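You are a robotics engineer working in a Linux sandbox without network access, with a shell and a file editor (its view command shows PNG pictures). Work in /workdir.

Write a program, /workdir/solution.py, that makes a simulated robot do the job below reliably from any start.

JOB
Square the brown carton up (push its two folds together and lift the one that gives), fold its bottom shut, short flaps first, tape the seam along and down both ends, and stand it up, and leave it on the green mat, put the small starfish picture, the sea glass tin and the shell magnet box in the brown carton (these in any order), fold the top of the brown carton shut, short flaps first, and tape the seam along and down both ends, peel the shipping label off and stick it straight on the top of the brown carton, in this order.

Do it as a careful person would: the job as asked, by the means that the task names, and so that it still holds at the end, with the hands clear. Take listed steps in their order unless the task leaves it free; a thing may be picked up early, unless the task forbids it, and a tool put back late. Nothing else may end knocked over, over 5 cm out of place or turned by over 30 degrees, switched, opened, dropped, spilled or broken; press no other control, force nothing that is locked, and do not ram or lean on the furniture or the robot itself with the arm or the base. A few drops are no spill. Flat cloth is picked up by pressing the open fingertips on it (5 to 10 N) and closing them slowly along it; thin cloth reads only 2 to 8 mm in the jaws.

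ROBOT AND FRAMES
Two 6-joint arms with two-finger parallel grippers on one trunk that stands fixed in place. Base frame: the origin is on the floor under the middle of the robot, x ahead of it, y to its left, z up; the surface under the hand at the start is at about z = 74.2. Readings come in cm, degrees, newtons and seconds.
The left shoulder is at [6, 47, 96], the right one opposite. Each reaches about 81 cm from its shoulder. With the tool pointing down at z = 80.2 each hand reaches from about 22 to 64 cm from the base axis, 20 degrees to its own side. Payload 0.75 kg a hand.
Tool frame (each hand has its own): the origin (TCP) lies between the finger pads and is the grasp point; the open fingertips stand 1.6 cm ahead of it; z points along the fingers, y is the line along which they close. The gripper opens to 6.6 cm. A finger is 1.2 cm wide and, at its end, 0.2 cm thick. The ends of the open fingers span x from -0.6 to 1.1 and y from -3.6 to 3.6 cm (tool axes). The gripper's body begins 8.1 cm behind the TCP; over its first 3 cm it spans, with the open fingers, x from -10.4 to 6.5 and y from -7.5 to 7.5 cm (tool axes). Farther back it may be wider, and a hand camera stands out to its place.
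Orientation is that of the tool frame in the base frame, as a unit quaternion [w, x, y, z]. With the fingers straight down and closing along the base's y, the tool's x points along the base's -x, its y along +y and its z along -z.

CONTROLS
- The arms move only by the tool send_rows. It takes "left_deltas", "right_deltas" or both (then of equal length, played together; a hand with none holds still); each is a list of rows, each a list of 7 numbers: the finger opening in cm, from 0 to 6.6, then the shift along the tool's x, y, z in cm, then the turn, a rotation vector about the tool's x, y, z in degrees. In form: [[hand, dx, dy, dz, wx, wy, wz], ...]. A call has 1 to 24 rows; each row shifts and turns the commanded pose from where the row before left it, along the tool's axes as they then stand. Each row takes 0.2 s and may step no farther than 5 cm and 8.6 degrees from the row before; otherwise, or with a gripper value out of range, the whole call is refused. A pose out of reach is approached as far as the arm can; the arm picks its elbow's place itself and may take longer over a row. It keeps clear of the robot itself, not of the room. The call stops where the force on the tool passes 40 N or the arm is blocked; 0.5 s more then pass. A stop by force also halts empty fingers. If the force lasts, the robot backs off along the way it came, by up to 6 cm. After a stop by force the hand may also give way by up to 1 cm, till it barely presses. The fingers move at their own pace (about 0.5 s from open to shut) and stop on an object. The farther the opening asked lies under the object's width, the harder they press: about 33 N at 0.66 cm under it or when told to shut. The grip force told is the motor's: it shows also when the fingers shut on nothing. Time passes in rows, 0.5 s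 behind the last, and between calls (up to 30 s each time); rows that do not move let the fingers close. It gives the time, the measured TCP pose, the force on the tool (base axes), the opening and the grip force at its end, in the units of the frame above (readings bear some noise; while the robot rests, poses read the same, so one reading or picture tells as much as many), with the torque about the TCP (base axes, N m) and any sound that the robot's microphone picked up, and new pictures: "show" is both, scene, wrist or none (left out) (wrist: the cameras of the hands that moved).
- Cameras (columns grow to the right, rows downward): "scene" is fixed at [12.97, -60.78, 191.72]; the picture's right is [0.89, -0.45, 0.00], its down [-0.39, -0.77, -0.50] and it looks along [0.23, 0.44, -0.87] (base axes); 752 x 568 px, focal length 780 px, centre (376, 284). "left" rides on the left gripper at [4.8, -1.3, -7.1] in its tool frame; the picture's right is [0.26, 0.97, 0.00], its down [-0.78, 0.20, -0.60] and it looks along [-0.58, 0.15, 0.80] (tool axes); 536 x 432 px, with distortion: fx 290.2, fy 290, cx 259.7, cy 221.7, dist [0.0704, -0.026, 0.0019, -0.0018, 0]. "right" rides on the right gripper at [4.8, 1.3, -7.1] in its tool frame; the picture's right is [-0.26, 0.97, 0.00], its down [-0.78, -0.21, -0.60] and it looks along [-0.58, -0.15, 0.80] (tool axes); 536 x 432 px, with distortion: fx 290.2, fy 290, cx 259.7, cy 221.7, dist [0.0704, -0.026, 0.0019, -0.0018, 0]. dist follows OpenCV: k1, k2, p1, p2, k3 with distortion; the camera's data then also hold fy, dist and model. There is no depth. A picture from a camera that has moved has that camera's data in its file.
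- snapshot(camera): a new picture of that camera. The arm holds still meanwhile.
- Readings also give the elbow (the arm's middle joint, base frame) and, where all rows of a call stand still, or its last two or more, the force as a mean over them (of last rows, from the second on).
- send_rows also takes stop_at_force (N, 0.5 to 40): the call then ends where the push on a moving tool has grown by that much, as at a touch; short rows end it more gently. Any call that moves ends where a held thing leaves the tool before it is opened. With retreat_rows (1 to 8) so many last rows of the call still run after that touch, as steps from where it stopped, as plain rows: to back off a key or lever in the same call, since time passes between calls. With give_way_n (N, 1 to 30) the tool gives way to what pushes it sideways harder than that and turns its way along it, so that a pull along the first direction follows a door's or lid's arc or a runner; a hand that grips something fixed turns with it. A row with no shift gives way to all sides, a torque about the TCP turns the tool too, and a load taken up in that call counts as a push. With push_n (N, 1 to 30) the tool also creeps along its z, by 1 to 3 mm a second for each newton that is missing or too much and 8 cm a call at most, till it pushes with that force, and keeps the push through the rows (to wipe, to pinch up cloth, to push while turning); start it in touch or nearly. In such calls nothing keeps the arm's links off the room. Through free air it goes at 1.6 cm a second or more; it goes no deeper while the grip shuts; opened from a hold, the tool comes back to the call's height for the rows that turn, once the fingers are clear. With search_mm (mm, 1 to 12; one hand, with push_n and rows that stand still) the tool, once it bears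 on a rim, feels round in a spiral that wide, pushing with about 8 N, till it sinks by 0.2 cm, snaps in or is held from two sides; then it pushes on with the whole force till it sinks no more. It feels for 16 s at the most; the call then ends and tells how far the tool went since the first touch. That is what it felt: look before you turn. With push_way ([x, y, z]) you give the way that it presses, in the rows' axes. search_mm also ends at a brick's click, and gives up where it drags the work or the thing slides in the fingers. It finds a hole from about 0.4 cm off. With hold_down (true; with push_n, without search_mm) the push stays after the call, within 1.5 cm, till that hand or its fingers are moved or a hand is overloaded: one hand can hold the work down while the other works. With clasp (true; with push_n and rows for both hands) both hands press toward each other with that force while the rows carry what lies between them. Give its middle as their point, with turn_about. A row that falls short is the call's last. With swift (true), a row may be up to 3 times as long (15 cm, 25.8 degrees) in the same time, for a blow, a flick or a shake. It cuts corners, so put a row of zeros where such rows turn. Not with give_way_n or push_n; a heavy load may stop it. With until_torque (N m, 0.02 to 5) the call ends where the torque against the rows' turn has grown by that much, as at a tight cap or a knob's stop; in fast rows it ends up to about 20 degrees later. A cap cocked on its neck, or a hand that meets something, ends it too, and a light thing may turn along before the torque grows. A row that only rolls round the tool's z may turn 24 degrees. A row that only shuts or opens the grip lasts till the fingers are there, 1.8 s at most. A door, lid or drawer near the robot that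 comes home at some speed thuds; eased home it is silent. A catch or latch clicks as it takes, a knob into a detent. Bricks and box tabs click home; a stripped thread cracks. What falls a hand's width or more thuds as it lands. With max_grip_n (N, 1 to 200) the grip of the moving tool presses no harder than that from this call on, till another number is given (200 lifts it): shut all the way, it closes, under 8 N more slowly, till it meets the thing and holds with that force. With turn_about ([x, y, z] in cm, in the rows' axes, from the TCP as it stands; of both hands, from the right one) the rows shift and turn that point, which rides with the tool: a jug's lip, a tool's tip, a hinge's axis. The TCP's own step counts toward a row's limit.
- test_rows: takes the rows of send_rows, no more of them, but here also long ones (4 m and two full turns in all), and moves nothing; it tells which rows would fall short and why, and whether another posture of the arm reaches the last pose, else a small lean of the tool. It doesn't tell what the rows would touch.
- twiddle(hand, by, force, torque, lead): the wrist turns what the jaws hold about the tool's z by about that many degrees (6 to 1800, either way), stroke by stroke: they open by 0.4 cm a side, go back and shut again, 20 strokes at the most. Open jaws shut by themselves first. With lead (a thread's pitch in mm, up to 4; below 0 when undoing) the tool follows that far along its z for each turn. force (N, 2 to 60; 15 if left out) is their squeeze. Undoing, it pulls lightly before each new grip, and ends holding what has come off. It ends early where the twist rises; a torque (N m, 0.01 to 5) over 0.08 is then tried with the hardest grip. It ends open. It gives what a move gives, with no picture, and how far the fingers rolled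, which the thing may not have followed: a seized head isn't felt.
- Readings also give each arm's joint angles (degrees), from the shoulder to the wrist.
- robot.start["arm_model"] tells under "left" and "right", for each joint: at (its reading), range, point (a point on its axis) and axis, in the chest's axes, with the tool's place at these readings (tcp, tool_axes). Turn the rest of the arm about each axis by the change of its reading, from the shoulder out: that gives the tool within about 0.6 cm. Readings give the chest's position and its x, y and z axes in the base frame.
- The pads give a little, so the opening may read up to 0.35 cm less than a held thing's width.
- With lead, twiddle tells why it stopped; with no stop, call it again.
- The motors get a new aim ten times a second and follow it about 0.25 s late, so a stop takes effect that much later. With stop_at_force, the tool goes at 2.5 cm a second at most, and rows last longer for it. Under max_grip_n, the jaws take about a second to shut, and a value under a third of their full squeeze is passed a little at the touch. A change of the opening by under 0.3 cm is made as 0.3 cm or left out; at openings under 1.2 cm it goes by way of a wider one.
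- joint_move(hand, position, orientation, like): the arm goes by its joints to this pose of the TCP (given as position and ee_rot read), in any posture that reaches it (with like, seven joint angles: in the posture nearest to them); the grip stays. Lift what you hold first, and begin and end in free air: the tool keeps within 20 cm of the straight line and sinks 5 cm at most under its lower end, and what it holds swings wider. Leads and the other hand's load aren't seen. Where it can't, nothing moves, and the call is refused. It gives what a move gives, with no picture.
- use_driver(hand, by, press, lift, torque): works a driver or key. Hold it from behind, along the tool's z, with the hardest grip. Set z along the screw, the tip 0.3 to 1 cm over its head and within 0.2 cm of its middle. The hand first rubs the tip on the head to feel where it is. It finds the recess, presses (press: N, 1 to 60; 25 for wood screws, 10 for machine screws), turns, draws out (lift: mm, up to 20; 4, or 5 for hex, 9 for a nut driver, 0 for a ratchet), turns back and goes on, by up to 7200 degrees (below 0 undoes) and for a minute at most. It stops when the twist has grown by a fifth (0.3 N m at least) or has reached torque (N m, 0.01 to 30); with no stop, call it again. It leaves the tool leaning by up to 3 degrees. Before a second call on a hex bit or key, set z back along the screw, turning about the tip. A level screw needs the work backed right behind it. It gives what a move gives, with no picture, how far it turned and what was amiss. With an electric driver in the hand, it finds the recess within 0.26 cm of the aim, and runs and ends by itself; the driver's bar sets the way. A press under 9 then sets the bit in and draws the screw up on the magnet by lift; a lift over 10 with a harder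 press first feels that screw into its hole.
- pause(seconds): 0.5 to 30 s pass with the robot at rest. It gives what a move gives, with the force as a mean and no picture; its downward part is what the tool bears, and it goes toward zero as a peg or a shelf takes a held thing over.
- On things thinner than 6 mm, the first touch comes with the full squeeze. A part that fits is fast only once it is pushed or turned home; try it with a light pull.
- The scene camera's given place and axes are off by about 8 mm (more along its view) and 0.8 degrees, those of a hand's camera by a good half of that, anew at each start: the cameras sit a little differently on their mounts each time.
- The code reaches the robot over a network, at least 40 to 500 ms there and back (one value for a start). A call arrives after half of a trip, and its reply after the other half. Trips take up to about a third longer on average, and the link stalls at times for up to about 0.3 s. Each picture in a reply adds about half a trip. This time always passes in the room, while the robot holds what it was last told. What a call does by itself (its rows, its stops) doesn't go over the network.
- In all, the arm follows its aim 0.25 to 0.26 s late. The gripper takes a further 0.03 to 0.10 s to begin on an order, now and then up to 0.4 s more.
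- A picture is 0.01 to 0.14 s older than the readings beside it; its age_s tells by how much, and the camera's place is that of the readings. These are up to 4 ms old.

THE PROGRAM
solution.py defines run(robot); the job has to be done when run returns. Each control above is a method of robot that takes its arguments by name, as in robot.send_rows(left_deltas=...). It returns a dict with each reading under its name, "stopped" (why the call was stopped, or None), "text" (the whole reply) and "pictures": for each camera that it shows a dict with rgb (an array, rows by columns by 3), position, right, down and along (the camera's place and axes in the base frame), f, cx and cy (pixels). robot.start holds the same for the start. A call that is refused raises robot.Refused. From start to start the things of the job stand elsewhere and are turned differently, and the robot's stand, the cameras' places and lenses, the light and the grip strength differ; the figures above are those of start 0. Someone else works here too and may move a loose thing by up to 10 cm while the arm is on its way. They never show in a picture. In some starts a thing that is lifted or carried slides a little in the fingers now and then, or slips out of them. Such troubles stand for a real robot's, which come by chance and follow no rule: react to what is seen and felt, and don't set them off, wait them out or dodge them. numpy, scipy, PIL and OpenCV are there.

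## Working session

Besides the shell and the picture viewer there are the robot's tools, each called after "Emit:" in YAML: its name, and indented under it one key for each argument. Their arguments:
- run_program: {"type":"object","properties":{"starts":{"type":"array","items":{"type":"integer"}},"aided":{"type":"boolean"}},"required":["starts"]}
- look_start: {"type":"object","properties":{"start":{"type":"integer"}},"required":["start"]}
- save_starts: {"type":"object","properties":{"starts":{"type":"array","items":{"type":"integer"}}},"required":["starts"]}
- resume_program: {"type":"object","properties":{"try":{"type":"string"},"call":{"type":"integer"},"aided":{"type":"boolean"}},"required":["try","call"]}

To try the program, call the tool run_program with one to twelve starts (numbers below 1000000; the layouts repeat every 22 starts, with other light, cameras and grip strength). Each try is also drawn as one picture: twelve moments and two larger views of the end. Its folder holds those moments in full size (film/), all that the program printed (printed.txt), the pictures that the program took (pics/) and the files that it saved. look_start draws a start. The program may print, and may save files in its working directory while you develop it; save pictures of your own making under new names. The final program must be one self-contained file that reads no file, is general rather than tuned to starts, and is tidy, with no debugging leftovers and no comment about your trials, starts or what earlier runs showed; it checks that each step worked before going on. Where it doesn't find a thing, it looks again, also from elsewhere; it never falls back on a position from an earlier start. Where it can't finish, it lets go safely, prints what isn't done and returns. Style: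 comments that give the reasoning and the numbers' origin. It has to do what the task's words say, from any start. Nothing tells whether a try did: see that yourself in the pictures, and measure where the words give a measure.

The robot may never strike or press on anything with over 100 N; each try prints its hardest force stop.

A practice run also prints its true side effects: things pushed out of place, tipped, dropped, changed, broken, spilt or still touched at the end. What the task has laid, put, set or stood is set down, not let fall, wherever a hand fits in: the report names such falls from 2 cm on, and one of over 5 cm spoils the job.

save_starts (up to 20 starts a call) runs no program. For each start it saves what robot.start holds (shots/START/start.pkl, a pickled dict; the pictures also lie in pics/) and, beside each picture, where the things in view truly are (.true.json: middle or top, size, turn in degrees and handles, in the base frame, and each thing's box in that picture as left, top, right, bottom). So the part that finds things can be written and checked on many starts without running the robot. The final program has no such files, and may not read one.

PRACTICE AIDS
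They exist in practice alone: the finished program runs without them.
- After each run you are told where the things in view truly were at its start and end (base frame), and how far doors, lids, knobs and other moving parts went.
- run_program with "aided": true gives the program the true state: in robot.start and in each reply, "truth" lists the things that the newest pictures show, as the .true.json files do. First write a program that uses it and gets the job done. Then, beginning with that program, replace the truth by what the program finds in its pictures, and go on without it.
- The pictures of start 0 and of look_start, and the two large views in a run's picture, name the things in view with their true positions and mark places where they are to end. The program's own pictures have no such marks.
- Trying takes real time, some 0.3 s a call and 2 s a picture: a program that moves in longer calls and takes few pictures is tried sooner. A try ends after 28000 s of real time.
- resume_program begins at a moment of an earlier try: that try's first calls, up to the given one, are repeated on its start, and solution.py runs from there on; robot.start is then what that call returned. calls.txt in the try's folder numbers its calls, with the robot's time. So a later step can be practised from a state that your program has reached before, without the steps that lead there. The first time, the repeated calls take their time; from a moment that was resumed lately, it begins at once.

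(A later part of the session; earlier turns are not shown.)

```bash
cd /workdir && sed -n 1,420p src/h_close.py
```

```text
# ----------------------------------------------------------------------------
# Folding an end of the carton shut and taping it.  Poses are in the frame of the
# rim: x along the seam, toward the right arm's end, and z up.
# ----------------------------------------------------------------------------
ROLLER = vec(14.15, -5.1, 76.9)  # in the gun's frame; its radius is 1.2
GUN_GRIP = pose((-3.5, -1.7, 76.6), pointing(X, 0, X))  # at the root of the handle, as near the weight as can be
GUN_ROLL = ((drum(3.6, 0.8, 5.15, (74.6, 79.4)), 2), (drum(3.6, 0.8, 3.5, 79.4), 1))  # the tape and its hub
GUN_BALLS = np.array([(3.9, 0.8, 76.9, 6.3), (*ROLLER, 2.8), (10, -3, 76.9, 3.5)] + [(x, -1.7, 76.9, 2) for x in (-8, -11, -14)])


def gun_in_hand(seat, swivel):
    """The gun's pose in the tool frame when it is off its seat by so much, and its nose has sunk round the pads."""
    pads = pose(GUN_GRIP[:3, 3] - 0.9 * Z)
    return inv(GUN_GRIP) @ pads @ pose(R=rot(Y, swivel)) @ inv(pads) @ pose(seat)


class Closing(Squaring):
    gun_home = gun_seat = gun_grip = None  # where it lay, how the hand's camera saw it sit, and the tool's pose on it
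    gun_astray = False  # it has slipped and is not back yet
    taped = None  # the stance in which the carton was last taped

    def bending_pose(self, carton, hinge, along, way, angle, gap, lean):
        """One fingertip on a flap that is bent this way by this angle, with the other so far before it."""
        radius, tilt = np.interp(angle, (40, 90), (6.1, 4.5)), np.interp(angle, (0, 40, 70, 110), (3, 8, 20, 12))
        tip = hinge - 0.4 * Z + radius * (Z * cos(angle) + way * sin(angle)) + 0.3 * (Z * sin(angle) - way * cos(angle))
        # Leaning along the crease, the hand's body stays clear of the other flaps.
        R = axes(pointing(way, tilt, along)[:, 2] - along * np.tan(np.radians(lean)), x=along)
        return carton.rim @ tip_at(tip + gap / 2 * (way * cos(tilt) + Z * sin(tilt)), R)

    def short_flap_pose(self, carton, arm, angle, gap=0.0):
        along = vec(cos(carton.skew), sin(carton.skew), 0) * arm.side
        # The near camera has to dip in between the long flaps before the hand leans to lift the far one over them.
        lean = np.interp(angle, (105, 140), (10, 21))
        return self.bending_pose(carton, -arm.side * HALF_LONG * X - 2.3 * along, along, np.cross(along, Z), angle, gap, lean)

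    def from_both_sides(self, force):
        """A force of the left hand, in the carton's axes, and its mirror image for the right hand."""
        return {arm: self.carton.frame[:3, :3] @ (vec(arm.side, arm.side, 1) * force) for arm in self.arms}

    def pinch_and_bend(self, pose_for, way, goal):
        """Pinch two opposite flaps, pull the carton square and to the goal by them, and bend them to 75 degrees."""
        def paths_for(carton):
            states = [(0, CARD), (11, 0.7), (22, 1), (32, 1.4), (42, 1.7), (46, 3.2), (60, 3.2), (75, 3.2)]
            pinch = {arm: pose_for(carton, arm, 0, CARD) for arm in self.arms}
            return {arm: [shifted(pinch[arm], 4.5 * Z), pinch[arm]] + [pose_for(goal, arm, *state) for state in states]
                    for arm in self.arms}

        paths = self.reach_for_carton(paths_for, 4.5)
        self.go({arm: path[1] for arm, path in paths.items()}, 1)
        self.settle(*self.arms)
        self.set_grip(0, *self.arms, max_grip_n=8)
        self.go({arm: path[2] for arm, path in paths.items()}, 1, 2)
        self.carton = goal
        # The hands stay upright, so the fingers have to part as the flaps lean over between them.
        for grip, part, ahead, down in ((0, np.s_[3:5], 3, 1), (1.4, np.s_[5:7], 4, 2), (3.2, np.s_[7:], 1, 5)):
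            self.left.grip = self.right.grip = grip
            self.go({arm: path[part] for arm, path in paths.items()}, 0.6, push=self.from_both_sides(way * ahead - Z * down))

    def dwell(self):
        self.take(self.robot.pause(seconds=15))  # a crease gives way slowly

    def crease(self, pose_for, way, most):
        """Bend two flaps on from about 75 degrees and let them go: they spring back by about 55 degrees."""
        def bend(angles, step, force):
            self.go({arm: [pose_for(self.carton, arm, angle) for angle in angles] for arm in self.arms}, step,
                    push=self.from_both_sides(force))

        self.left.grip = self.right.grip = 0
        bend((85, 95), 0.6, -5 * Z)
        bend(np.linspace(95, most, 6)[1:], 0.5, 6.5 * (way * cos(most) - Z * sin(most)))
        self.settle(*self.arms, within=1.2)
        self.dwell()
        bend(np.linspace(most, most - 105, 11)[1:], 1, 0 * Z)
        self.go({arm: shifted(arm.aim, out) for arm, out in self.from_both_sides(4.5 * Z - 1.5 * way).items()})

    def fold_short_flaps(self):
        """The long flaps would jam on short ones that do not rest near 90.  Folded in, these also keep the carton square."""
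        def paths_for(carton):
            angles = np.linspace(min(*carton.flaps[:2], 60) - 20, 80, 8)
            paths = {arm: [self.short_flap_pose(carton, arm, angle) for angle in angles] for arm in self.arms}
            return {arm: [shifted(path[0], 4.5 * Z)] + path for arm, path in paths.items()}

        if max(self.carton.flaps[:2]) < 30:
            goal = self.taping_place(self.carton.stance).but(flaps=(40, 40, *self.carton.flaps[2:]))
            self.pinch_and_bend(self.short_flap_pose, X, goal)
        else:
            self.go({arm: path[1:] for arm, path in self.reach_for_carton(paths_for, 0).items()}, 0.7)
        self.crease(self.short_flap_pose, X, 146)
        self.carton = self.carton.but(flaps=(85, 85, *self.carton.flaps[2:]))

    def long_flap_pose(self, carton, arm, angle):
        inward = -arm.side * Y
        back = np.interp(angle, (-75, -15), (2.5, 0.5))  # the edge of a spread flap rides on the finger's shank
        tip = -inward * HALF_SHORT + 5.5 * (Z * cos(angle) + inward * sin(angle)) + back * (Z * sin(angle) - inward * cos(angle))
        # Each arm comes aslant from its own end.  Flatter fingers would lift the carton by its spread flaps.
        slant, least = (60, 45) if arm is self.left else (30, 27)
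        tilt = np.interp(angle, (-20, 20, 90), (least, 45, 40))
        return carton.rim @ tip_at(tip, pointing(rot(Z, slant) @ inward, tilt, -arm.side * Z))

    def fold_long_flaps(self):
        """Both at once, so that the pushes cancel.  False if they jam on a short flap."""
        def paths_for(carton):
            first = min(carton.flaps[2:])
            angles = np.maximum((first, first * 0.67 + 7, first * 0.33 + 14, 22, 35, 50, 65, 78, 90), first - 5)
            paths = {arm: [self.long_flap_pose(carton, arm, angle) for angle in angles] for arm in self.arms}
            return {arm: [shifted(path[0], 3.5 * arm.side * carton.frame[:3, 1])] + path for arm, path in paths.items()}

        paths = self.reach_for_carton(paths_for, 0)
        for part in (np.s_[1:3], np.s_[3:6]):
            self.go({arm: path[part] for arm, path in paths.items()}, 0.5, push=self.from_both_sides((0, -4, -1.5)))
        for force in (4, 4, 7, 7, 10, 10, 13, 13, None):
            if (self.right.lag() - self.left.lag()) @ self.carton.frame[:3, 1] < 1.2:
                break
            if force is None:
                self.go({arm: path[4::-1] for arm, path in paths.items()}, 1, push=self.from_both_sides((0, 0, 0)))
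                return False
            self.press(self.from_both_sides((0, -force, -0.3 * force)), 20)
        self.go({arm: path[6:] for arm, path in paths.items()}, 0.5, push=self.from_both_sides((0, 0, -5)))
        self.carton = self.carton.but(flaps=(90,) * 4)
        return True

    def fold_shut(self):
        """Ends with the left hand holding both long flaps down, one fingertip on each."""
        left, right = self.arms
        for _ in range(3):
            if max(self.carton.flaps[2:]) < 25:
                self.fold_short_flaps()
            if self.fold_long_flaps():
                break
        else:
            raise Trouble("the flaps jam")
        self.press({right: -7 * Z})
        self.find_carton()
        rim = self.carton.rim
        self.go({left: shifted(left.aim, rim[:3, :3] @ vec(0, 3, 9))}, 1.5, push={left: 0 * Z})
        # Its flap has sprung up to 40 degrees; the outer fingertip takes it down again.
        path = [rim @ tip_at(vec(-7.5, y, z), pointing(X, 45, -Z)) for y, z in ((1.2, 8), (1.2, 3), (0.3, 1.5), (0, 0.4))]
        left.grip = 6.6
        self.go({left: path[0]})
        self.settle(left)
        self.go({left: path[1]}, 0.7)
        # 20 N, at a friction of 0.3, keep the carton from sliding under the roller and the tape's pull.
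        self.go({left: path[2:]}, 0.4, push={left: -20 * Z})
        self.go({right: shifted(right.aim, rim[:3, :3] @ vec(0, -4, 5))}, 1.5, push={right: 0 * Z})

    def hold_gun(self, swivel):
        """The handle is 2.2 cm thick and the gun weighs 4 N, which draw it out of the pads by some 3 mm."""
        gun = gun_in_hand(0.3 * X, swivel)
        self.gun_grip = inv(gun)
        balls = np.column_stack([place(gun, GUN_BALLS[:, :3]), GUN_BALLS[:, 3]])
        self.right.carry(1.5, balls, 4.0, place(gun, (2, -0.5, 76.9)), place(gun, ROLLER))

    def gun_path(self, home):
        """Tool poses to look at the gun, to reach it, and to raise it.

        Lifted flat, the gun swivels in the fingers, so it is rolled on to its edge with its nose on the table.
        The hand begins with 11 degrees of that roll, which keeps the forearm off the end of its turn.
        """
        def rolled(point, roll, dip=0):
            return home @ pose(point, rot(Y, dip) @ rot(X, roll)) @ pose(-point)

        # The camera sees nothing beyond its own side of the hand, so the hand looks from a tipped pose.
        look = rolled(GUN_GRIP[:3, 3], 30) @ pose((-2, -1.7, 91), pointing(X, 28, X))
        reach = [rolled(GUN_GRIP[:3, 3], 11) @ GUN_GRIP @ pose(-back * Z) for back in (6, 0)]
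        nose = vec(ROLLER[0], ROLLER[1] - 1.2, TABLE)
        options = [[look] + reach + [shifted(rolled(nose, roll, dip), lift * Z) @ GUN_GRIP
                                     for roll, dip, lift in ((25, 1, 0), (most, 3, 0), (most, 5, 9))] for most in (60, 52, 45, 38)]
        return max(options, key=lambda path: min(self.right.posture(path)[1], 5))

    def grip_handle(self, path):
        """Go in from one pose to the other and shut the hand on the gun's handle.  False if it is not there."""
        right = self.right
        self.go({right: path[0]}, 1.5)
        self.settle(right)
        if not self.creep(right, path[1]):
            return False
        self.settle(right)
        self.set_grip(0, right, max_grip_n=200)
        return 1.6 < right.width < 2.7

    def release_handle(self):
        self.right.carry()
        self.set_grip(5, self.right)
        self.go({self.right: self.right.aim @ pose(-7 * Z)}, 1.5)

    def take_gun(self):
        self.bring_gun_home()
        for _ in range(3):
            path = self.reach_for(self.right, GUN, self.gun_path, 5)
            if self.grip_handle(path[1:3]):
                self.gun_home = self.places.pop(GUN)
                self.hold_gun(0)
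                self.go({self.right: path[3:5]}, 1.2, 5)
                # With its nose on the table the gun has not swivelled yet: later pictures are compared with this one.
                self.gun_seat = self.fit_gun((0, 0, 0, 1), (0.5, 0.2, 0.5, 0.001))[0][:3]
                self.go({self.right: path[5]}, 1.2, 5)
                return self.hold_gun(5)  # its nose sinks by about that much as it comes up
            self.release_handle()
        raise Trouble("the tape gun could not be gripped")

    def note_gun_slipped(self):
        self.gun_astray, self.places[GUN] = True, pose((*place(self.right.read, 4 * Z)[:2], 0))
        self.set_grip(5, self.right)

    def bring_gun_home(self):
        """After a slip: find the gun and slide it back to where it lay."""
        right = self.right

        def path(turn, pitch, lean):
            R = rot(X, lean) @ pointing(X, pitch, rot(Z, turn) @ X)
            here, home = (M @ pose(GUN_GRIP[:3, 3], R) for M in (self.places[GUN], self.gun_home))
            return [here @ pose(-back * Z) for back in (6, 0)] + [shifted(blend(here, home, t), 0.3 * Z) for t in (0.1, 0.5, 1)]

        for _ in range(4):
            if self.gun_astray:
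                self.survey(right, [GUN])
                self.gun_astray = steps_between(self.places[GUN], self.gun_home, 2, 8) > 1
            if not self.gun_astray:
                return
            boxes = self.things(but=GUN) + self.carton.boxes()
            slants = sorted(((pitch, lean) for pitch in (5, -15, 25, -35, 45) for lean in (0, 12, -12)), key=norm)
            best = right.roomiest([path(turn, *slant) for slant in slants for turn in (0, 180)], boxes, 1)
            self.approach({right: best}, 5)
            if self.grip_handle(best[:2]):
                self.go({right: best[2:]}, 1, 4)
                self.places[GUN] = self.gun_home
            self.release_handle()
        raise Trouble("the tape gun could not be brought back to its place")

    def fit_gun(self, start, spread):
        """Fit the seat and the swivel of gun_in_hand() to the roll of tape in the hand's own picture."""
        view = self.look(self.right)

        def parts(p):
            return [(place(self.right.read @ gun_in_hand(p[:3], p[3]), corners), number) for corners, number in GUN_ROLL]

        return view.match([ramp(view.blueness - view.redness, 0.1, 0.25), view.card], parts, start, spread, (16, 8, 4))

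    def gun_sits_well(self):
        """The gun may swivel in the fingers on its way, and 5 degrees of that, unknown, keep the tape from sticking."""
        (*_, swivel), agreement = self.fit_gun((*self.gun_seat, 8), (0.001, 0.001, 0.001, 15))
        if agreement > 0.7:
            self.hold_gun(swivel)
        return agreement > 0.88 and abs(swivel) < 16 and abs(self.gun_seat[0]) < 1.2

    def put_gun_back(self):
        right = self.right
        path = self.gun_path(self.gun_home)
        down = [P @ inv(GUN_GRIP) @ self.gun_grip for P in path[:1:-1]]
        try:
            self.approach({right: down}, 0)
            self.go({right: down[1:]}, 1, 5)
            self.release_handle()
            self.places[GUN] = self.gun_home
        except Slipped:
            self.note_gun_slipped()

    def gun_pose(self, x, z, lean):
        """The tool's pose for the roller at x, z over the seam, and the gun leaning toward +x by so much."""
        R = rot(Y, lean) @ np.column_stack([-Z, X, -Y])
        return self.carton.rim @ pose(vec(x, 0, z) - R @ ROLLER, R) @ self.gun_grip

    def tape_seam(self):
        """Tape sticks only where the roller bears on it: up one end, along the top and down the other end.

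        About 1 N m twists the gun in the fingers, so it leans the way that the roller is pushed.
        """
        left, right = self.arms
        end, top = HALF_LONG + CARD + 1.2, CARD / 2 + 1.2  # of the roller's axis
        low = -4.2  # each strip goes nearly half way down, short of the other's end
        way = ((7, 6, 30), (17, 4, 45), (end, low, 48), (end, 0, 60), (0, top, 15), (-end, top, -30), (-end, low, -60), (-26, -2, 10))
        self.approach({right: [self.gun_pose(*p) for p in way]}, 0)
        if not self.gun_sits_well():
            return
        self.go({right: self.gun_pose(*way[1])})
        self.find_carton()

        def roll(points, push, step=0.45):
            push = self.carton.rim[:3, :3] @ vec(push[0], 0, push[1])
            self.go({right: [self.gun_pose(*p) for p in points]}, step, 4, push={right: push})
            if right.width > 2.6:  # the handle twists the fingers apart
                raise Trouble("the roller has caught")

        def find_wall(way):
            if not self.feel(right, way * self.carton.rim[:3, 0], 4):
                raise Trouble("the roller did not meet the carton")
            return place(inv(self.carton.rim) @ right.aim, right.point)[0]

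        def height():
            return place(inv(self.carton.rim) @ right.read, right.point)[2]

        roll([(end + 2.3, low, 45)], (0, 0), 1)
        self.settle(right)
        x, self.heard = find_wall(-1), ""
        for force in (6.5, 8.5, 10):
            roll([(x, low, 45)], (-force, 0))
            roll([(x, low + 1, 47)], (-force, 2))  # the tape pulls back with about 3 N as it comes off the roll
            roll([(x, -0.3, 55)], (-force, 3))
            if "rip" in self.heard:
                break
            roll([(x + 1, -1, 55), (x + 1, low, 45)], (0, 0))
        else:
            return roll([(x + 3, low, 45), way[1]], (0, 0), 1)
        roll([(x, 0.5, 55)], (-5, 3))
        for rise in (0.6, 1.2, 1.8):  # a roller that is at all low catches on the flaps' ends
            roll([(x - 0.2, top + rise + max(0, right.lag()[2]), 50)], (-3, 3))
            roll([(x - 2, top + rise, 30)], (-3, 1))
            if right.lag() @ self.carton.rim[:3, 0] > -0.5:
                break
        roll([(x - 2.5, top, 20)], (-3, -7))
        roll([(x - 5, top, 20)], (-3, -7))
        roll([(0, top, 15)], (-3, -7))
        self.press({right: -6 * Z})
        top = height()

        # Half the seam is enough to keep the flaps shut.  The left hand makes way, and holds beside the tape.
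        rim = self.carton.rim
        side = [rim @ tip_at(vec(x, y, z), pointing(unit((1, -1, 0)), 45, -Z)) for x, y, z in ((-6, 9, 7), (0, 5.5, 4), (0, 5.5, 0.4))]
        self.let_up(left)
        self.go({left: [shifted(left.aim, 2 * Z), shifted(left.aim, rim[:3, :3] @ vec(-4, 0, 6))]}, 1)
        left.grip = 0
        self.go({left: side[:2]})
        self.settle(left)
        self.go({left: side[2]}, 0.7)
        self.press({left: -16 * Z})
        self.find_carton()

        roll([(-5, top, 10), (1.7 - end, top, -15)], (-3, -7))
        for beyond in (0, 0.5, 1, 1.5):
            if height() > top - 0.6:
                roll([(0.3 - end - beyond, top - 0.5, -40)], (-1, -4))
        roll([(-end - 1.2, -0.6, -60)], (0, 0))
        x = find_wall(1)
        roll([(x, -0.8, -60)], (6, -1))
        roll([(x, low - 0.5, -60)], (6, -3))
        # Drawn away, the gun cuts the tape.  It swings about the hand, as the shoulder could not lift it farther out.
        for away, rise, lean in ((1, -0.6, -30), (6.5, -0.3, -12), (9, 0.3, -3), (11, 1, 5), (14, 3, 10)):
            if away < 10 or not self.heard.endswith("snap"):
                roll([(x - away, low + rise, lean)], (0, 0), 0.7)
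        if not self.heard.endswith("snap"):
            raise Trouble("the tape was not cut")
        self.taped = self.carton.stance
        self.let_up(left)
        self.go({right: [self.gun_pose(x - 9, 1, 5), self.gun_pose(x - 4, 7, 10)], left: side[1::-1]}, 1)
        self.travel(right, self.gun_pose(*way[0]))
        self.gun_sits_well()

    def tape_up(self):
        for _ in range(5):
            try:
                self.take_gun()
                self.tape_seam()
                self.put_gun_back()
            except Slipped:
                self.note_gun_slipped()
            if self.taped == self.carton.stance:
                return self.bring_gun_home()
        raise Trouble("the tape could not be got to stick")

    def end_is_bare(self, arm):
        """Look at the end wall on an arm's side: tape is redder than the card beside it by 0.5 in log colour."""
        wall = shifted(self.carton.rim, -arm.side * (HALF_LONG + CARD) * self.carton.rim[:3, 0])
        inward = self.carton.turn + (0 if arm is self.left else 180)
        view = self.look_from(arm, place(wall, -2 * Z), 24, (50, 40, 60), inward + vec(0, -20, 20, -40, 40))
        self.park(arm)
        if view is None:
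            return False
        middle, beside = (view.sample(view.redness - view.blueness, place(wall, slab([0], ys, (-1.5, -2, -2.5, -3)))[None])
                          for ys in ((-1, -0.5, 0, 0.5, 1), (-6, -5, -4.5, 4.5, 5, 6)))
        return np.median(middle) < np.median(beside) + 0.15

    def close_end(self):
        if self.taped != self.carton.stance:
            self.fold_shut()
            self.tape_up()
        self.park(self.right, self.left)
        self.find_carton()
        if any(self.end_is_bare(arm) for arm in self.arms):
            self.taped = None
            raise Trouble("the tape does not reach down both ends")
```

```bash
cd /workdir && cat src/a_geom.py src/b_arm.py
```

```text
import functools

import cv2
import numpy as np
from scipy.spatial.transform import Rotation

# ----------------------------------------------------------------------------
# Geometry.  Lengths are in cm, angles in degrees, poses are 4 x 4 matrices.
# ----------------------------------------------------------------------------
X, Y, Z = np.eye(3)
SIGNS = np.array([(a, b, c) for a in (-1, 1) for b in (-1, 1) for c in (-1, 1)])
inv = np.linalg.inv
norm = np.linalg.norm


class Trouble(Exception):
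    """A step did not work."""


class Shortfall(Trouble):
    """An arm did not get where it was sent."""


class Slipped(Trouble):
    """A hand has lost what it held."""


def vec(*a):
    return np.array(a, float)


def unit(v):
    return np.asarray(v, float) / norm(v)


def cos(deg):
    return np.cos(np.radians(deg))


def sin(deg):
    return np.sin(np.radians(deg))


def wrap(deg, period=360):
    return (deg + period / 2) % period - period / 2


def heading(v):
    return np.degrees(np.arctan2(v[1], v[0]))


def rot(axis, deg):
    return rot_exp(unit(axis) * deg)


def rot_exp(w):
    return cv2.Rodrigues(np.radians(np.asarray(w, float)))[0]


def rot_log(R):
    return np.degrees(Rotation.from_matrix(R).as_rotvec())


def axes(z, x=None, y=None):
    """The rotation with this z axis and with x (or y) as near to the given one as can be."""
    z = unit(z)
    x = unit(np.cross(y, z)) if x is None else unit(x - z * (x @ z))
    return np.column_stack([x, np.cross(z, x), z])


def pose(p=(0, 0, 0), R=np.eye(3)):
    M = np.eye(4)
    M[:3, :3], M[:3, 3] = R, p
    return M


def place(M, p):
    return np.asarray(p, float) @ M[:3, :3].T + M[:3, 3]


def level_pose(x, y, turn, z=0.0):
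    return pose((x, y, z), rot(Z, turn))


def block(M, half):
    return place(M, SIGNS * half)


def shifted(M, d):
    return pose(M[:3, 3] + d, M[:3, :3])


def blend(A, B, t):
    return pose(A[:3, 3] * (1 - t) + B[:3, 3] * t, A[:3, :3] @ rot_exp(rot_log(A[:3, :3].T @ B[:3, :3]) * t))


def steps_between(A, B, step, turn):
    far, angle = norm(A[:3, 3] - B[:3, 3]), norm(rot_log(A[:3, :3].T @ B[:3, :3]))
    return int(max(1, np.ceil(far / step), np.ceil(angle / turn)))


def densify(paths, step, turn):
    """Fill in poses along paths of equal length, which stay in time with each other."""
    out = [[] for _ in paths]
    for i in range(len(paths[0]) - 1):
        n = max(steps_between(p[i], p[i + 1], step, turn) for p in paths)
        for o, p in zip(out, paths):
            o += [blend(p[i], p[i + 1], k / n) for k in range(1, n + 1)]
    return out


def solve(misses, start, scale, rounds=8):
    """Gauss-Newton: the numbers that make the misses least, where misses far over scale count little."""
    p = vec(*start)
    for _ in range(rounds):
        now = misses(p)
        slopes = np.array([(misses(p + d) - now) / 1e-5 for d in 1e-5 * np.eye(len(p))])
        weighted = slopes / (1 + (now / scale) ** 2)
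        p = p - np.linalg.solve(weighted @ slopes.T + 1e-9 * np.eye(len(p)), weighted @ now)
    return p


# ----------------------------------------------------------------------------
# The arms: kinematics, collision model and a planner for moves in free air.
# Link lengths and ranges are those of robot.start["arm_model"].
# ----------------------------------------------------------------------------
TABLE = 74.0
LINKS = (((0, 0, 0), Z), ((0, 0, 0), Y), ((6, 0, 30), Y), ((0, 0, 20), Z), ((0, 0, 10), Y), ((0, 0, 10.5), Z))
LOW, HIGH = vec(-175, -104, 2, -175, -105, -175), vec(175, 70, 178, 175, 126, 175)
SLACK = -2.5  # a path may pass a limit by so many degrees; the hand then stays up to 2 cm off it
SWEEP = vec(1, 1, 0.8, 0.35, 0.4, 0.25)  # about the cm that the hand sweeps for a degree of each joint
GIVE = vec(0.33, 0.2, 0.22, 0.6, 0.3, 2.5)  # degrees that each joint yields to a N m (lag against torque read)
TIP = vec(0.25, 0, 1.6)  # middle of the fingertips, tool frame
PLINTH = (pose((-10, 0, 70)), vec(26, 70, 14))  # the robot's own platform


PARK = vec(-60, -15, 125, 0, 55, 0)  # beside the table, out of the scene camera's way


def tip_at(p, R):
    return pose(p - R @ TIP, R)


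def pointing(toward, tilt, x):
    """Tool axes with the fingers tipped from straight down toward a level direction, and the camera's side at x."""
    return axes(toward * sin(tilt) - Z * cos(tilt), x=x)


class Arm:
    def __init__(self, name):
        self.name = name
        self.side = 1 if name == "left" else -1
        self.shoulder = vec(6, 47 * self.side, 96)
        self.signs = vec(-1, 1, 1, -1, 1, -1) if name == "left" else np.ones(6)
        self.camera = pose((4.8, -1.26 * self.side, -7.14),
                           axes((-0.577, 0.153 * self.side, 0.802), x=vec(0.256 * self.side, 0.967, 0)))
        self.adjust(np.zeros(16))
        self.q = self.q_read = self.read = self.motors = self.told = self.sent = self.force = None
        self.width = self.grip = 6.6
        self.lean, self.trim = np.zeros(6), np.zeros(6)  # see command()
        self.push = np.zeros(3)  # force to exert, base axes
        self.carry()

    def carry(self, least=-1.0, balls=(), weight=0.0, balance=TIP, point=TIP):
        """Say what the hand holds (tool frame): the opening under which it is lost, its shape as balls
        (x, y, z, radius), its weight and where that acts, and the point that works on other things.
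        """
        self.least, self.load = least, np.reshape(balls, (-1, 4))
        self.weight, self.balance, self.point = weight, balance, point

    def adjust(self, errors):
        """Take on the calibration: what the joints' zeros, the shoulder and the camera's seat are off by."""
        self.zero = errors[:6]
        self.base = pose(self.shoulder + errors[6:9], rot_exp((*errors[9:11], 0)))
        self.mount = pose(errors[11:14], rot_exp((*errors[14:], 0))) @ self.camera

    def take_reading(self, reply):
        w, x, y, z = reply[self.name + "_ee_rot"]
        self.told = pose(reply[self.name + "_position"], Rotation.from_quat([x, y, z, w]).as_matrix())
        self.motors = np.delete(np.array(reply[self.name + "_joint angles"], float), 2)  # the third never turns
        self.q_read = self.motors + self.zero
        self.read = self.fk(self.q_read)
        self.force = np.array(reply[self.name + "_wrist_force"], float)
        self.width = reply[self.name + "_gripper_width"]

    @property
    def aim(self):
        return self.fk(self.q)

    def frames(self, Q):
        """Origins and axes of the six joints and of the tool, for each row of joint angles."""
        A = np.radians(np.atleast_2d(Q) * self.signs)
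        p, R, out = np.tile(self.base[:3, 3], (len(A), 1)), np.tile(self.base[:3, :3], (len(A), 1, 1)), []
        for k, (offset, axis) in enumerate(LINKS):
            p = p + R @ vec(*offset)
            R = R @ Rotation.from_rotvec(A[:, k:k + 1] * axis).as_matrix()
            out.append((p, R))
        return out + [(p + 9.5 * R[:, :, 2], R)]

    def fk(self, q):
        p, R = self.frames(q)[-1]
        return pose(p[0], R[0])

    def ik(self, M):
        """Both elbow-up solutions (wrist flipped or not), and the reach that is left over."""
        M = inv(self.base) @ M
        w = M[:3, 3] - 20 * M[:3, 2]
        upper, fore, kink = np.hypot(6, 30), 30.0, heading((30, 6))
        d = np.clip(norm(w), 5, upper + fore - 1e-3)
        waist = heading(w)
        bend = np.degrees(np.arccos((d * d - upper ** 2 - fore ** 2) / (2 * upper * fore)))
        lift = np.degrees(np.arccos((d * d + upper ** 2 - fore ** 2) / (2 * upper * d)))
        shoulder, elbow = heading((w[2], norm(w[:2]))) - lift - kink, bend + kink
        W = (rot(Z, waist) @ rot(Y, shoulder + elbow)).T @ M[:3, :3]
        a, b, c = heading(W[:2, 2]), np.degrees(np.arccos(np.clip(W[2, 2], -1, 1))), heading((-W[2, 0], W[2, 1]))
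        wrists = ((a, b, c), (wrap(a + 180), -b, wrap(c + 180)))
        return [vec(waist, shoulder, elbow, *t) * self.signs for t in wrists], upper + fore - norm(w)

    def lag(self):
        """How far the working point is short of its aim."""
        return place(self.aim, self.point) - place(self.read, self.point)

    def reaching(self, point):
        """The easiest pose with the fingertips at a point: tipped away from the shoulder, short of a straight wrist."""
        away = (point - self.shoulder) * (1, 1, 0)
        return tip_at(point, pointing(unit(away), np.interp(norm(away), (32, 54), (3, 25)), -away))

    def follow(self, q, path):
        """Joint angles along the path, from q on, and their least margin to a limit in degrees."""
        Q, margin = [], np.inf
        for M in path:
            options, spare = self.ik(M)
            q = min((q + wrap(s - q) for s in options), key=lambda s: np.abs(s - q).sum())
            margin = min(margin, (q - self.zero - LOW).min(), (HIGH - q + self.zero).min(), 5 * spare)
            Q.append(q)
        return np.clip(Q, LOW + self.zero + 1, HIGH + self.zero - 1), margin

    def leads_into(self, path):
        """Whether the hand is at the start of a path, in a posture that keeps all of it in range."""
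        near = steps_between(self.aim, path[0], 3, 12) == 1
        return near and self.follow(self.q, densify([[self.aim] + path], 1, 3)[0])[1] >= SLACK

    def posture(self, path):
        """Joint angles along a path in the wrist posture that keeps all of it in range, and their margin."""
        dense = [path[0]] + densify([path], 3, 6)[0]
        options = [self.follow(q, dense) for q in self.ik(path[0])[0]]
        return max(options, key=lambda o: 100 * min(o[1], 8) - np.abs((o[0][0] - self.q) * SWEEP).sum())

    def room(self, path, boxes):
        """The least room in cm to obstacles, to joint limits and to a straight wrist; the fingers may touch the table."""
        Q, margin = self.posture(path)
        return min(margin / 4, np.abs(Q[:, 4]).min() / 7, self.clearance(Q, boxes, fingers=False).min())

    def roomiest(self, paths, boxes, enough):
        """The first path that has room enough, or else the one with the most."""
        rooms = []
        for path in paths:
            rooms.append(self.room(path, boxes))
            if rooms[-1] >= enough:
                break
        return paths[int(np.argmax(rooms))]

    def command(self, q):
        """The pose to send so that the joints come to rest at q.

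        Each joint stays behind its command by its friction, on the side that it last moved to, and
        the shoulder also sags with the arm's weight.  The figures are a fit to the joint readings
        after free moves; uncorrected they come to 2 cm at full reach.  trim holds the remainder.
        """
        self.lean = np.clip(self.lean + (q - self.q) / 0.2, -1, 1)
        self.q = q
        f = self.frames(q)
        out = [(f[k][0][0] - self.shoulder) @ f[0][1][0, :, 0] for k in (2, 4, 6)]
        weight = vec(0.091, 0.1, 0.042) @ out  # N m at the shoulder, from elbow, wrist and tool
        friction = vec(0.12, 0.52 + 0.055 * weight, 0.36, 0.18, 0.2, 0.2)
        sag = vec(0, 0.145 * weight - 0.45, 0.1, 0, 0, 0)
        at = f[6][0][0] + np.array([self.point, self.balance]) @ f[6][1][0].T
        forces = np.array([self.push, self.weight * Z])
        torque = [(R[0] @ axis) @ np.cross(at - p[0], forces).sum(0) / 100 for (p, R), (_, axis) in zip(f, LINKS)]
        motors = q - self.zero + self.lean * friction - sag + self.trim + GIVE * self.signs * torque
        return pose(self.shoulder) @ inv(self.base) @ self.fk(motors)

    def balls(self, Q):
        """Centres and radii of balls that cover fingers, gripper, cameras, load and links."""
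        w = self.grip / 2
        hand = [(x, s * (w + y), z, r) for s in (-1, 1)
                for x, y, z, r in ((0.25, 0.2, 1, 0.7), (0, 0.7, -1.5, 1.2), (0, 1.3, -5, 2))]
        hand += [(0, y, -10.3, 2.6) for y in (-5, 0, 5)]
        hand += [(-7.6, 0, -10.6, 3.2), (-4, 0, -12, 2.5), (4.8, 0, -8.8, 2.4), (0, 0, -14.5, 3.6), (0, 0, -20, 4)]
        hand = np.vstack([hand, self.load])
        f = self.frames(Q)
        centres, radii = [f[6][0][:, None] + np.einsum("nij,kj->nki", f[6][1], hand[:, :3])], list(hand[:, 3])
        for a, b, shares, r in ((2, 4, (0, 0.2, 0.4, 0.6, 0.8), 4), (1, 2, (0.4, 0.7), 5)):
            centres.append(np.stack([f[a][0] * (1 - t) + f[b][0] * t for t in shares], 1))
            radii += [r] * len(shares)
        return np.concatenate(centres, 1), np.array(radii)

    def shape(self):
        """Corners of convex parts that cover the arm as it stands: the two fingers first."""
        f = [pose(p[0], R[0]) for p, R in self.frames(self.q_read)]
        fingers = [np.vstack([block(f[6] @ pose((0.25, s * (self.width / 2 + 0.15), 1.5)), (1.0, 0.4, 0.3)),
                              block(f[6] @ pose((0, s * (self.width / 2 + 1.5), -6)), (2.8, 2.0, 0.1))]) for s in (-1, 1)]
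        hand = [block(f[6] @ pose((x, 0, z)), half) for x, z, half in
                ((0, -9.5, (3.5, 8, 3.5)), (-2, -11.5, (9.5, 3.5, 4)), (0, -18, (4, 4.5, 6)))]
        return fingers + hand + [np.vstack([block(f[a], 4.5), block(f[b], 5.5)]) for a, b in ((4, 2), (2, 1))]

    def clearance(self, Q, boxes, other=None, fingers=True):
        """Free space round the arm for each row of joint angles; boxes are (pose, half sizes)."""
        P, r = self.balls(Q)
        free = (P[..., 2] - TABLE - r)[:, 0 if fingers else 6:].min(1)
        base = (pose(self.shoulder - Z * 6), vec(9, 9, 10))
        for M, half in [PLINTH, base] + boxes:
            e = np.abs((P - M[:3, 3]) @ M[:3, :3]) - half
            gaps = norm(np.maximum(e, 0), axis=-1) + np.minimum(e.max(-1), 0) - r
            free = np.minimum(free, gaps[:, :-2 if M is base[0] else None].min(1))  # the upper arm sits on the base
        # From about 0.15 N m on, a load swivels between the fingers: that counts as an obstacle too.
        twist = np.cross(self.balance, self.frames(Q)[-1][1][:, 2])[:, 1] * self.weight
        free = np.minimum(free, 15 - np.abs(twist))
        if other:
            C, s = other.balls(other.q_read)
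            free = np.minimum(free, (norm(P[:, :, None] - C[0], axis=-1) - r[:, None] - s).min((1, 2)) - 1.5)
        return free


def joint_line(corners, step):
    out = [corners[0][None]]
    for a, b in zip(corners, corners[1:]):
        out.append(np.linspace(a, b, int(np.abs((b - a) * SWEEP).sum() / step) + 2)[1:])
    return np.vstack(out)


def plan(start, goal, clearance, margin=3.0):
    """Corners of a short joint path that keeps the margin, except close to its two ends."""
    ends, rng = clearance(np.array([start, goal])), np.random.default_rng(0)

    def keeps_clear(Q):
        allowed = [c - 0.3 + 0.12 * np.abs((Q - q) * SWEEP).sum(1) for c, q in zip(ends, (start, goal))]
        return clearance(Q) >= np.minimum(margin, np.minimum(*allowed))

    for spread in (0, 6, 12, 24, 48):  # up to two corners, ever farther from the straight line and mostly above it
        aside = rng.normal(size=(150 if spread else 1, 6)) / np.sqrt(SWEEP) - (0, 1, 0, 0, 0, 0)
        vias = np.clip(np.linspace(start, goal, len(aside)) + spread * aside, LOW + 8, HIGH - 8)
        nodes = np.vstack([start, goal, vias[keeps_clear(vias)]])
        is_free = functools.cache(lambda a, b: keeps_clear(joint_line(nodes[[a, b]], 3)).all())
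        lengths = norm((nodes[:, None] - nodes) * SWEEP, axis=-1)
        lengths += 3 * (lengths > 0)  # what a corner costs
        for index in np.argsort(lengths[0][:, None] + lengths + lengths[1], axis=None):
            a, b = divmod(int(index), len(nodes))
            if is_free(0, a) and is_free(b, 1) and is_free(a, b):
                return list(nodes[list(dict.fromkeys((0, a, b, 1)))])
    raise Trouble("no free way for the arm")


class Mover:
    """Moves both arms to poses in the base frame."""

    def __init__(self, robot):
        self.robot = robot
        self.left, self.right = self.arms = Arm("left"), Arm("right")
        self.heard = ""  # the sounds since a step last cleared this
        self.take(robot.start)
        for arm in self.arms:
            arm.q = arm.q_read

    def take(self, reply):
        self.reply = reply
        self.heard += "".join(line for line in reply.get("text", "").splitlines() if line.startswith("heard"))
        for arm in self.arms:
            arm.take_reading(reply)

    def other(self, arm):
        return self.left if arm is self.right else self.right

    def obstacles(self):
        return []

    def jump(self, arm, q):
        """Go straight to joint angles, by the joints.  False if the robot refuses that."""
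        sent = arm.command(q)
        x, y, z, w = Rotation.from_matrix(sent[:3, :3]).as_quat().tolist()
        try:
            self.take(self.robot.joint_move(hand=arm.name, position=sent[:3, 3].tolist(), orientation=[w, x, y, z],
                                            like=np.insert(q - arm.zero, 2, 0).tolist()))
        except self.robot.Refused:
            return False
        arm.sent = sent
        return True

    def anchor(self, arm):
        """Rows are relative, so the commanded pose has to be known: a joint move in place sets it."""
        arm.trim, arm.sent = np.zeros(6), arm.told
        self.jump(arm, arm.q_read)

    def play(self, tracks, push=None, **options):
        """Play joint paths of equal length, {arm: rows of joint angles}; push ramps to {arm: force}."""
        arms, done, count = list(tracks), 0, len(next(iter(tracks.values())))
        ramps = {arm: np.linspace(arm.push, force, count + 1)[1:] for arm, force in (push or {}).items()}
        while done < count:
            rows, index = {arm: [] for arm in arms}, []
            for k in range(done, count):
                if len(index) > 21:  # a call takes 24 rows, and a step may have to be split in three
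                    break
                for arm, ramp in ramps.items():
                    arm.push = ramp[k]
                split = densify([[arm.sent, arm.command(tracks[arm][k])] for arm in arms], 4.9, 8.4)
                for arm, poses in zip(arms, split):
                    for M in poses:
                        D, arm.sent = inv(arm.sent) @ M, M
                        rows[arm].append([float(arm.grip), *D[:3, 3].tolist(), *rot_log(D[:3, :3]).tolist()])
                index += [k] * len(split[0])
            self.take(self.robot.send_rows(**{arm.name + "_deltas": rows[arm] for arm in arms}, **options))
            done, stopped = index[-1] + 1, self.reply["stopped"]
            if stopped:  # that makes the measured pose the commanded one, also for a hand that was holding still
                for arm in self.arms:
                    arm.q, arm.sent = arm.q_read if arm in arms else arm.q, arm.told
                holding = {arm: arm.push for arm in self.arms if arm not in arms and arm.push.any()}
                if holding and "held thing left" in stopped:
                    self.press(holding)
            for arm in arms:
                if arm.width < arm.least:
                    arm.carry()
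                    arm.push = 0 * Z
                    raise Slipped("the %s hand lost its hold" % arm.name)
            if stopped:
                if "held thing left" not in stopped:
                    raise (Shortfall if "blocked" in stopped else Trouble)("the arm was stopped: " + stopped)
                # That stop also comes when card slides out from between open fingers, which does no harm.
                done = int(np.argmin(sum(np.abs((tracks[arm][:done] - arm.q) * SWEEP).sum(1) for arm in arms))) + 1
                done = min(max(done, index[0] + 1), count - 1) if index[0] < count - 1 else count
            elif "out of reach" in self.reply["text"]:
                goals = {arm: tracks[arm][done - 1] for arm in arms}
                for arm in arms:
                    self.anchor(arm)
                if any(steps_between(arm.read, arm.fk(q), 3, 12) > 1 or np.abs(arm.q - q).max() > 45 for arm, q in goals.items()):
                    raise Shortfall("a pose was out of reach")
                for arm, q in goals.items():
                    arm.q = q

    def go(self, paths, step=2.0, turn=6.0, **options):
        """Straight moves through {arm: pose or list of poses}; step and turn are those of one row."""
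        lists = [[arm.aim] + (p if isinstance(p, list) else [p]) for arm, p in paths.items()]
        tracks = {}
        for arm, path in zip(paths, densify(lists, step, turn)):
            tracks[arm], margin = arm.follow(arm.q, path)
            if margin < SLACK:
                raise Trouble("the path is out of the %s arm's range" % arm.name)
        self.play(tracks, **options)

    def nudge(self, arm, d, step=1.0):
        self.go({arm: shifted(arm.aim, d)}, step)

    def settle(self, *arms, within=0.2):
        """In free air: take out what the readings show to be left of the lag."""
        for _ in range(3):
            off = [arm for arm in arms if norm(arm.read[:3, 3] - arm.aim[:3, 3]) > within]
            if not off:
                break
            for arm in off:
                miss = arm.q - arm.q_read
                arm.trim = np.clip(arm.trim + miss, -3, 3)
                arm.lean = np.clip(arm.lean + miss / 0.4, -1, 1)
            self.play({arm: [arm.q] * 2 for arm in off})

    def press(self, forces, rows=5, **options):
        self.play({arm: np.array([arm.q] * rows) for arm in forces}, forces, **options)

    def feel(self, arm, way, reach):
        """Step along a way till the hand falls behind, and leave the aim at the touch.  False if nothing is there.

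        The forces read are mostly friction; 5 mm of lag are about 2 N.
        """
        first, lags = arm.aim, []
        for gone in np.arange(0.8, reach, 0.35):
            self.go({arm: shifted(first, way * gone)}, 0.2)
            lags.append(arm.lag() @ way)
            if lags[-1] > min(lags[-4:]) + 0.5:
                arm.q = arm.follow(arm.q, [shifted(first, way * (gone - lags[-1] + min(lags[-4:])))])[0][0]
                return True
        return False

    def creep(self, arm, goal):
        """Go to a pose in short steps, each worth about 10 N if it meets something.  False if it does."""
        way = unit(goal[:3, 3] - arm.aim[:3, 3])
        for M in densify([[arm.aim, goal]], 0.6, 3)[0]:
            self.go({arm: M})
            if arm.lag() @ way > 0.7:
                arm.q = arm.q_read
                return False
        return True

    def let_up(self, *arms):
        """End a push before the hands move on, or they would drag what they pressed."""
        self.go({arm: shifted(arm.aim, -0.8 * unit(arm.push)) for arm in arms}, 0.3, push={arm: 0 * Z for arm in arms})

    def set_grip(self, width, *arms, **options):
        for arm in arms:
            arm.grip = width
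        self.play({arm: np.array([arm.q] * 3) for arm in arms}, **options)

    def travel(self, arm, goal, then=(), grip=None):
        """Go round all obstacles to joint angles, or to a pose in a posture that suits the poses to come."""
        if goal.ndim == 2:
            (goal, *_), margin = arm.posture([goal] + list(then))
            if margin < SLACK:
                raise Trouble("the path is out of the %s arm's range" % arm.name)
        arm.grip, arm.trim, boxes = arm.grip if grip is None else grip, arm.trim / 2, self.obstacles()
        for last_try in (False, False, True):
            corners = plan(arm.q, goal, lambda Q: arm.clearance(Q, boxes, self.other(arm)))
            try:
                return self.trace(arm, corners)
            except Shortfall:
                if last_try:
                    raise

    def trace(self, arm, corners):
        """Follow straight lines between joint angles."""
        rows, step = [], 2 if arm.weight > 2 else 3.5  # far out, the shoulder cannot lift a load fast
        for leg in zip(corners, corners[1:]):
            Q = joint_line(leg, 0.6)
            p, R = arm.frames(Q)[-1]
            straight, last = np.nonzero(np.abs(Q[:, 4]) < 12)[0], 0
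            for k in range(1, len(Q)):
                if len(straight) and k == straight[0] + 1:  # rows cannot steer a wrist that is nearly straight
                    self.play({arm: rows + [Q[k - 1]]})
                    rows, last = [], straight[-1] if self.jump(arm, Q[straight[-1]]) else k - 1
                if k > last and (k == len(Q) - 1 or np.trace(R[last].T @ R[k + 1]) < 1 + 2 * cos(7.3)
                                 or norm(p[k + 1] - p[last]) > step or np.abs(Q[k + 1] - Q[last]).max() > 9):
                    rows, last = rows + [Q[k]], k
        self.play({arm: rows or [corners[-1]]})

    def approach(self, paths, grip):
        """Bring the hands to the first poses of {arm: path}."""
        for arm, path in paths.items():
            self.travel(arm, path[0], path[1:], grip)
        self.settle(*paths)

    def park(self, *arms):
        for arm in arms:
            if np.abs(arm.q - PARK).max() > 5:
                self.travel(arm, PARK)
```

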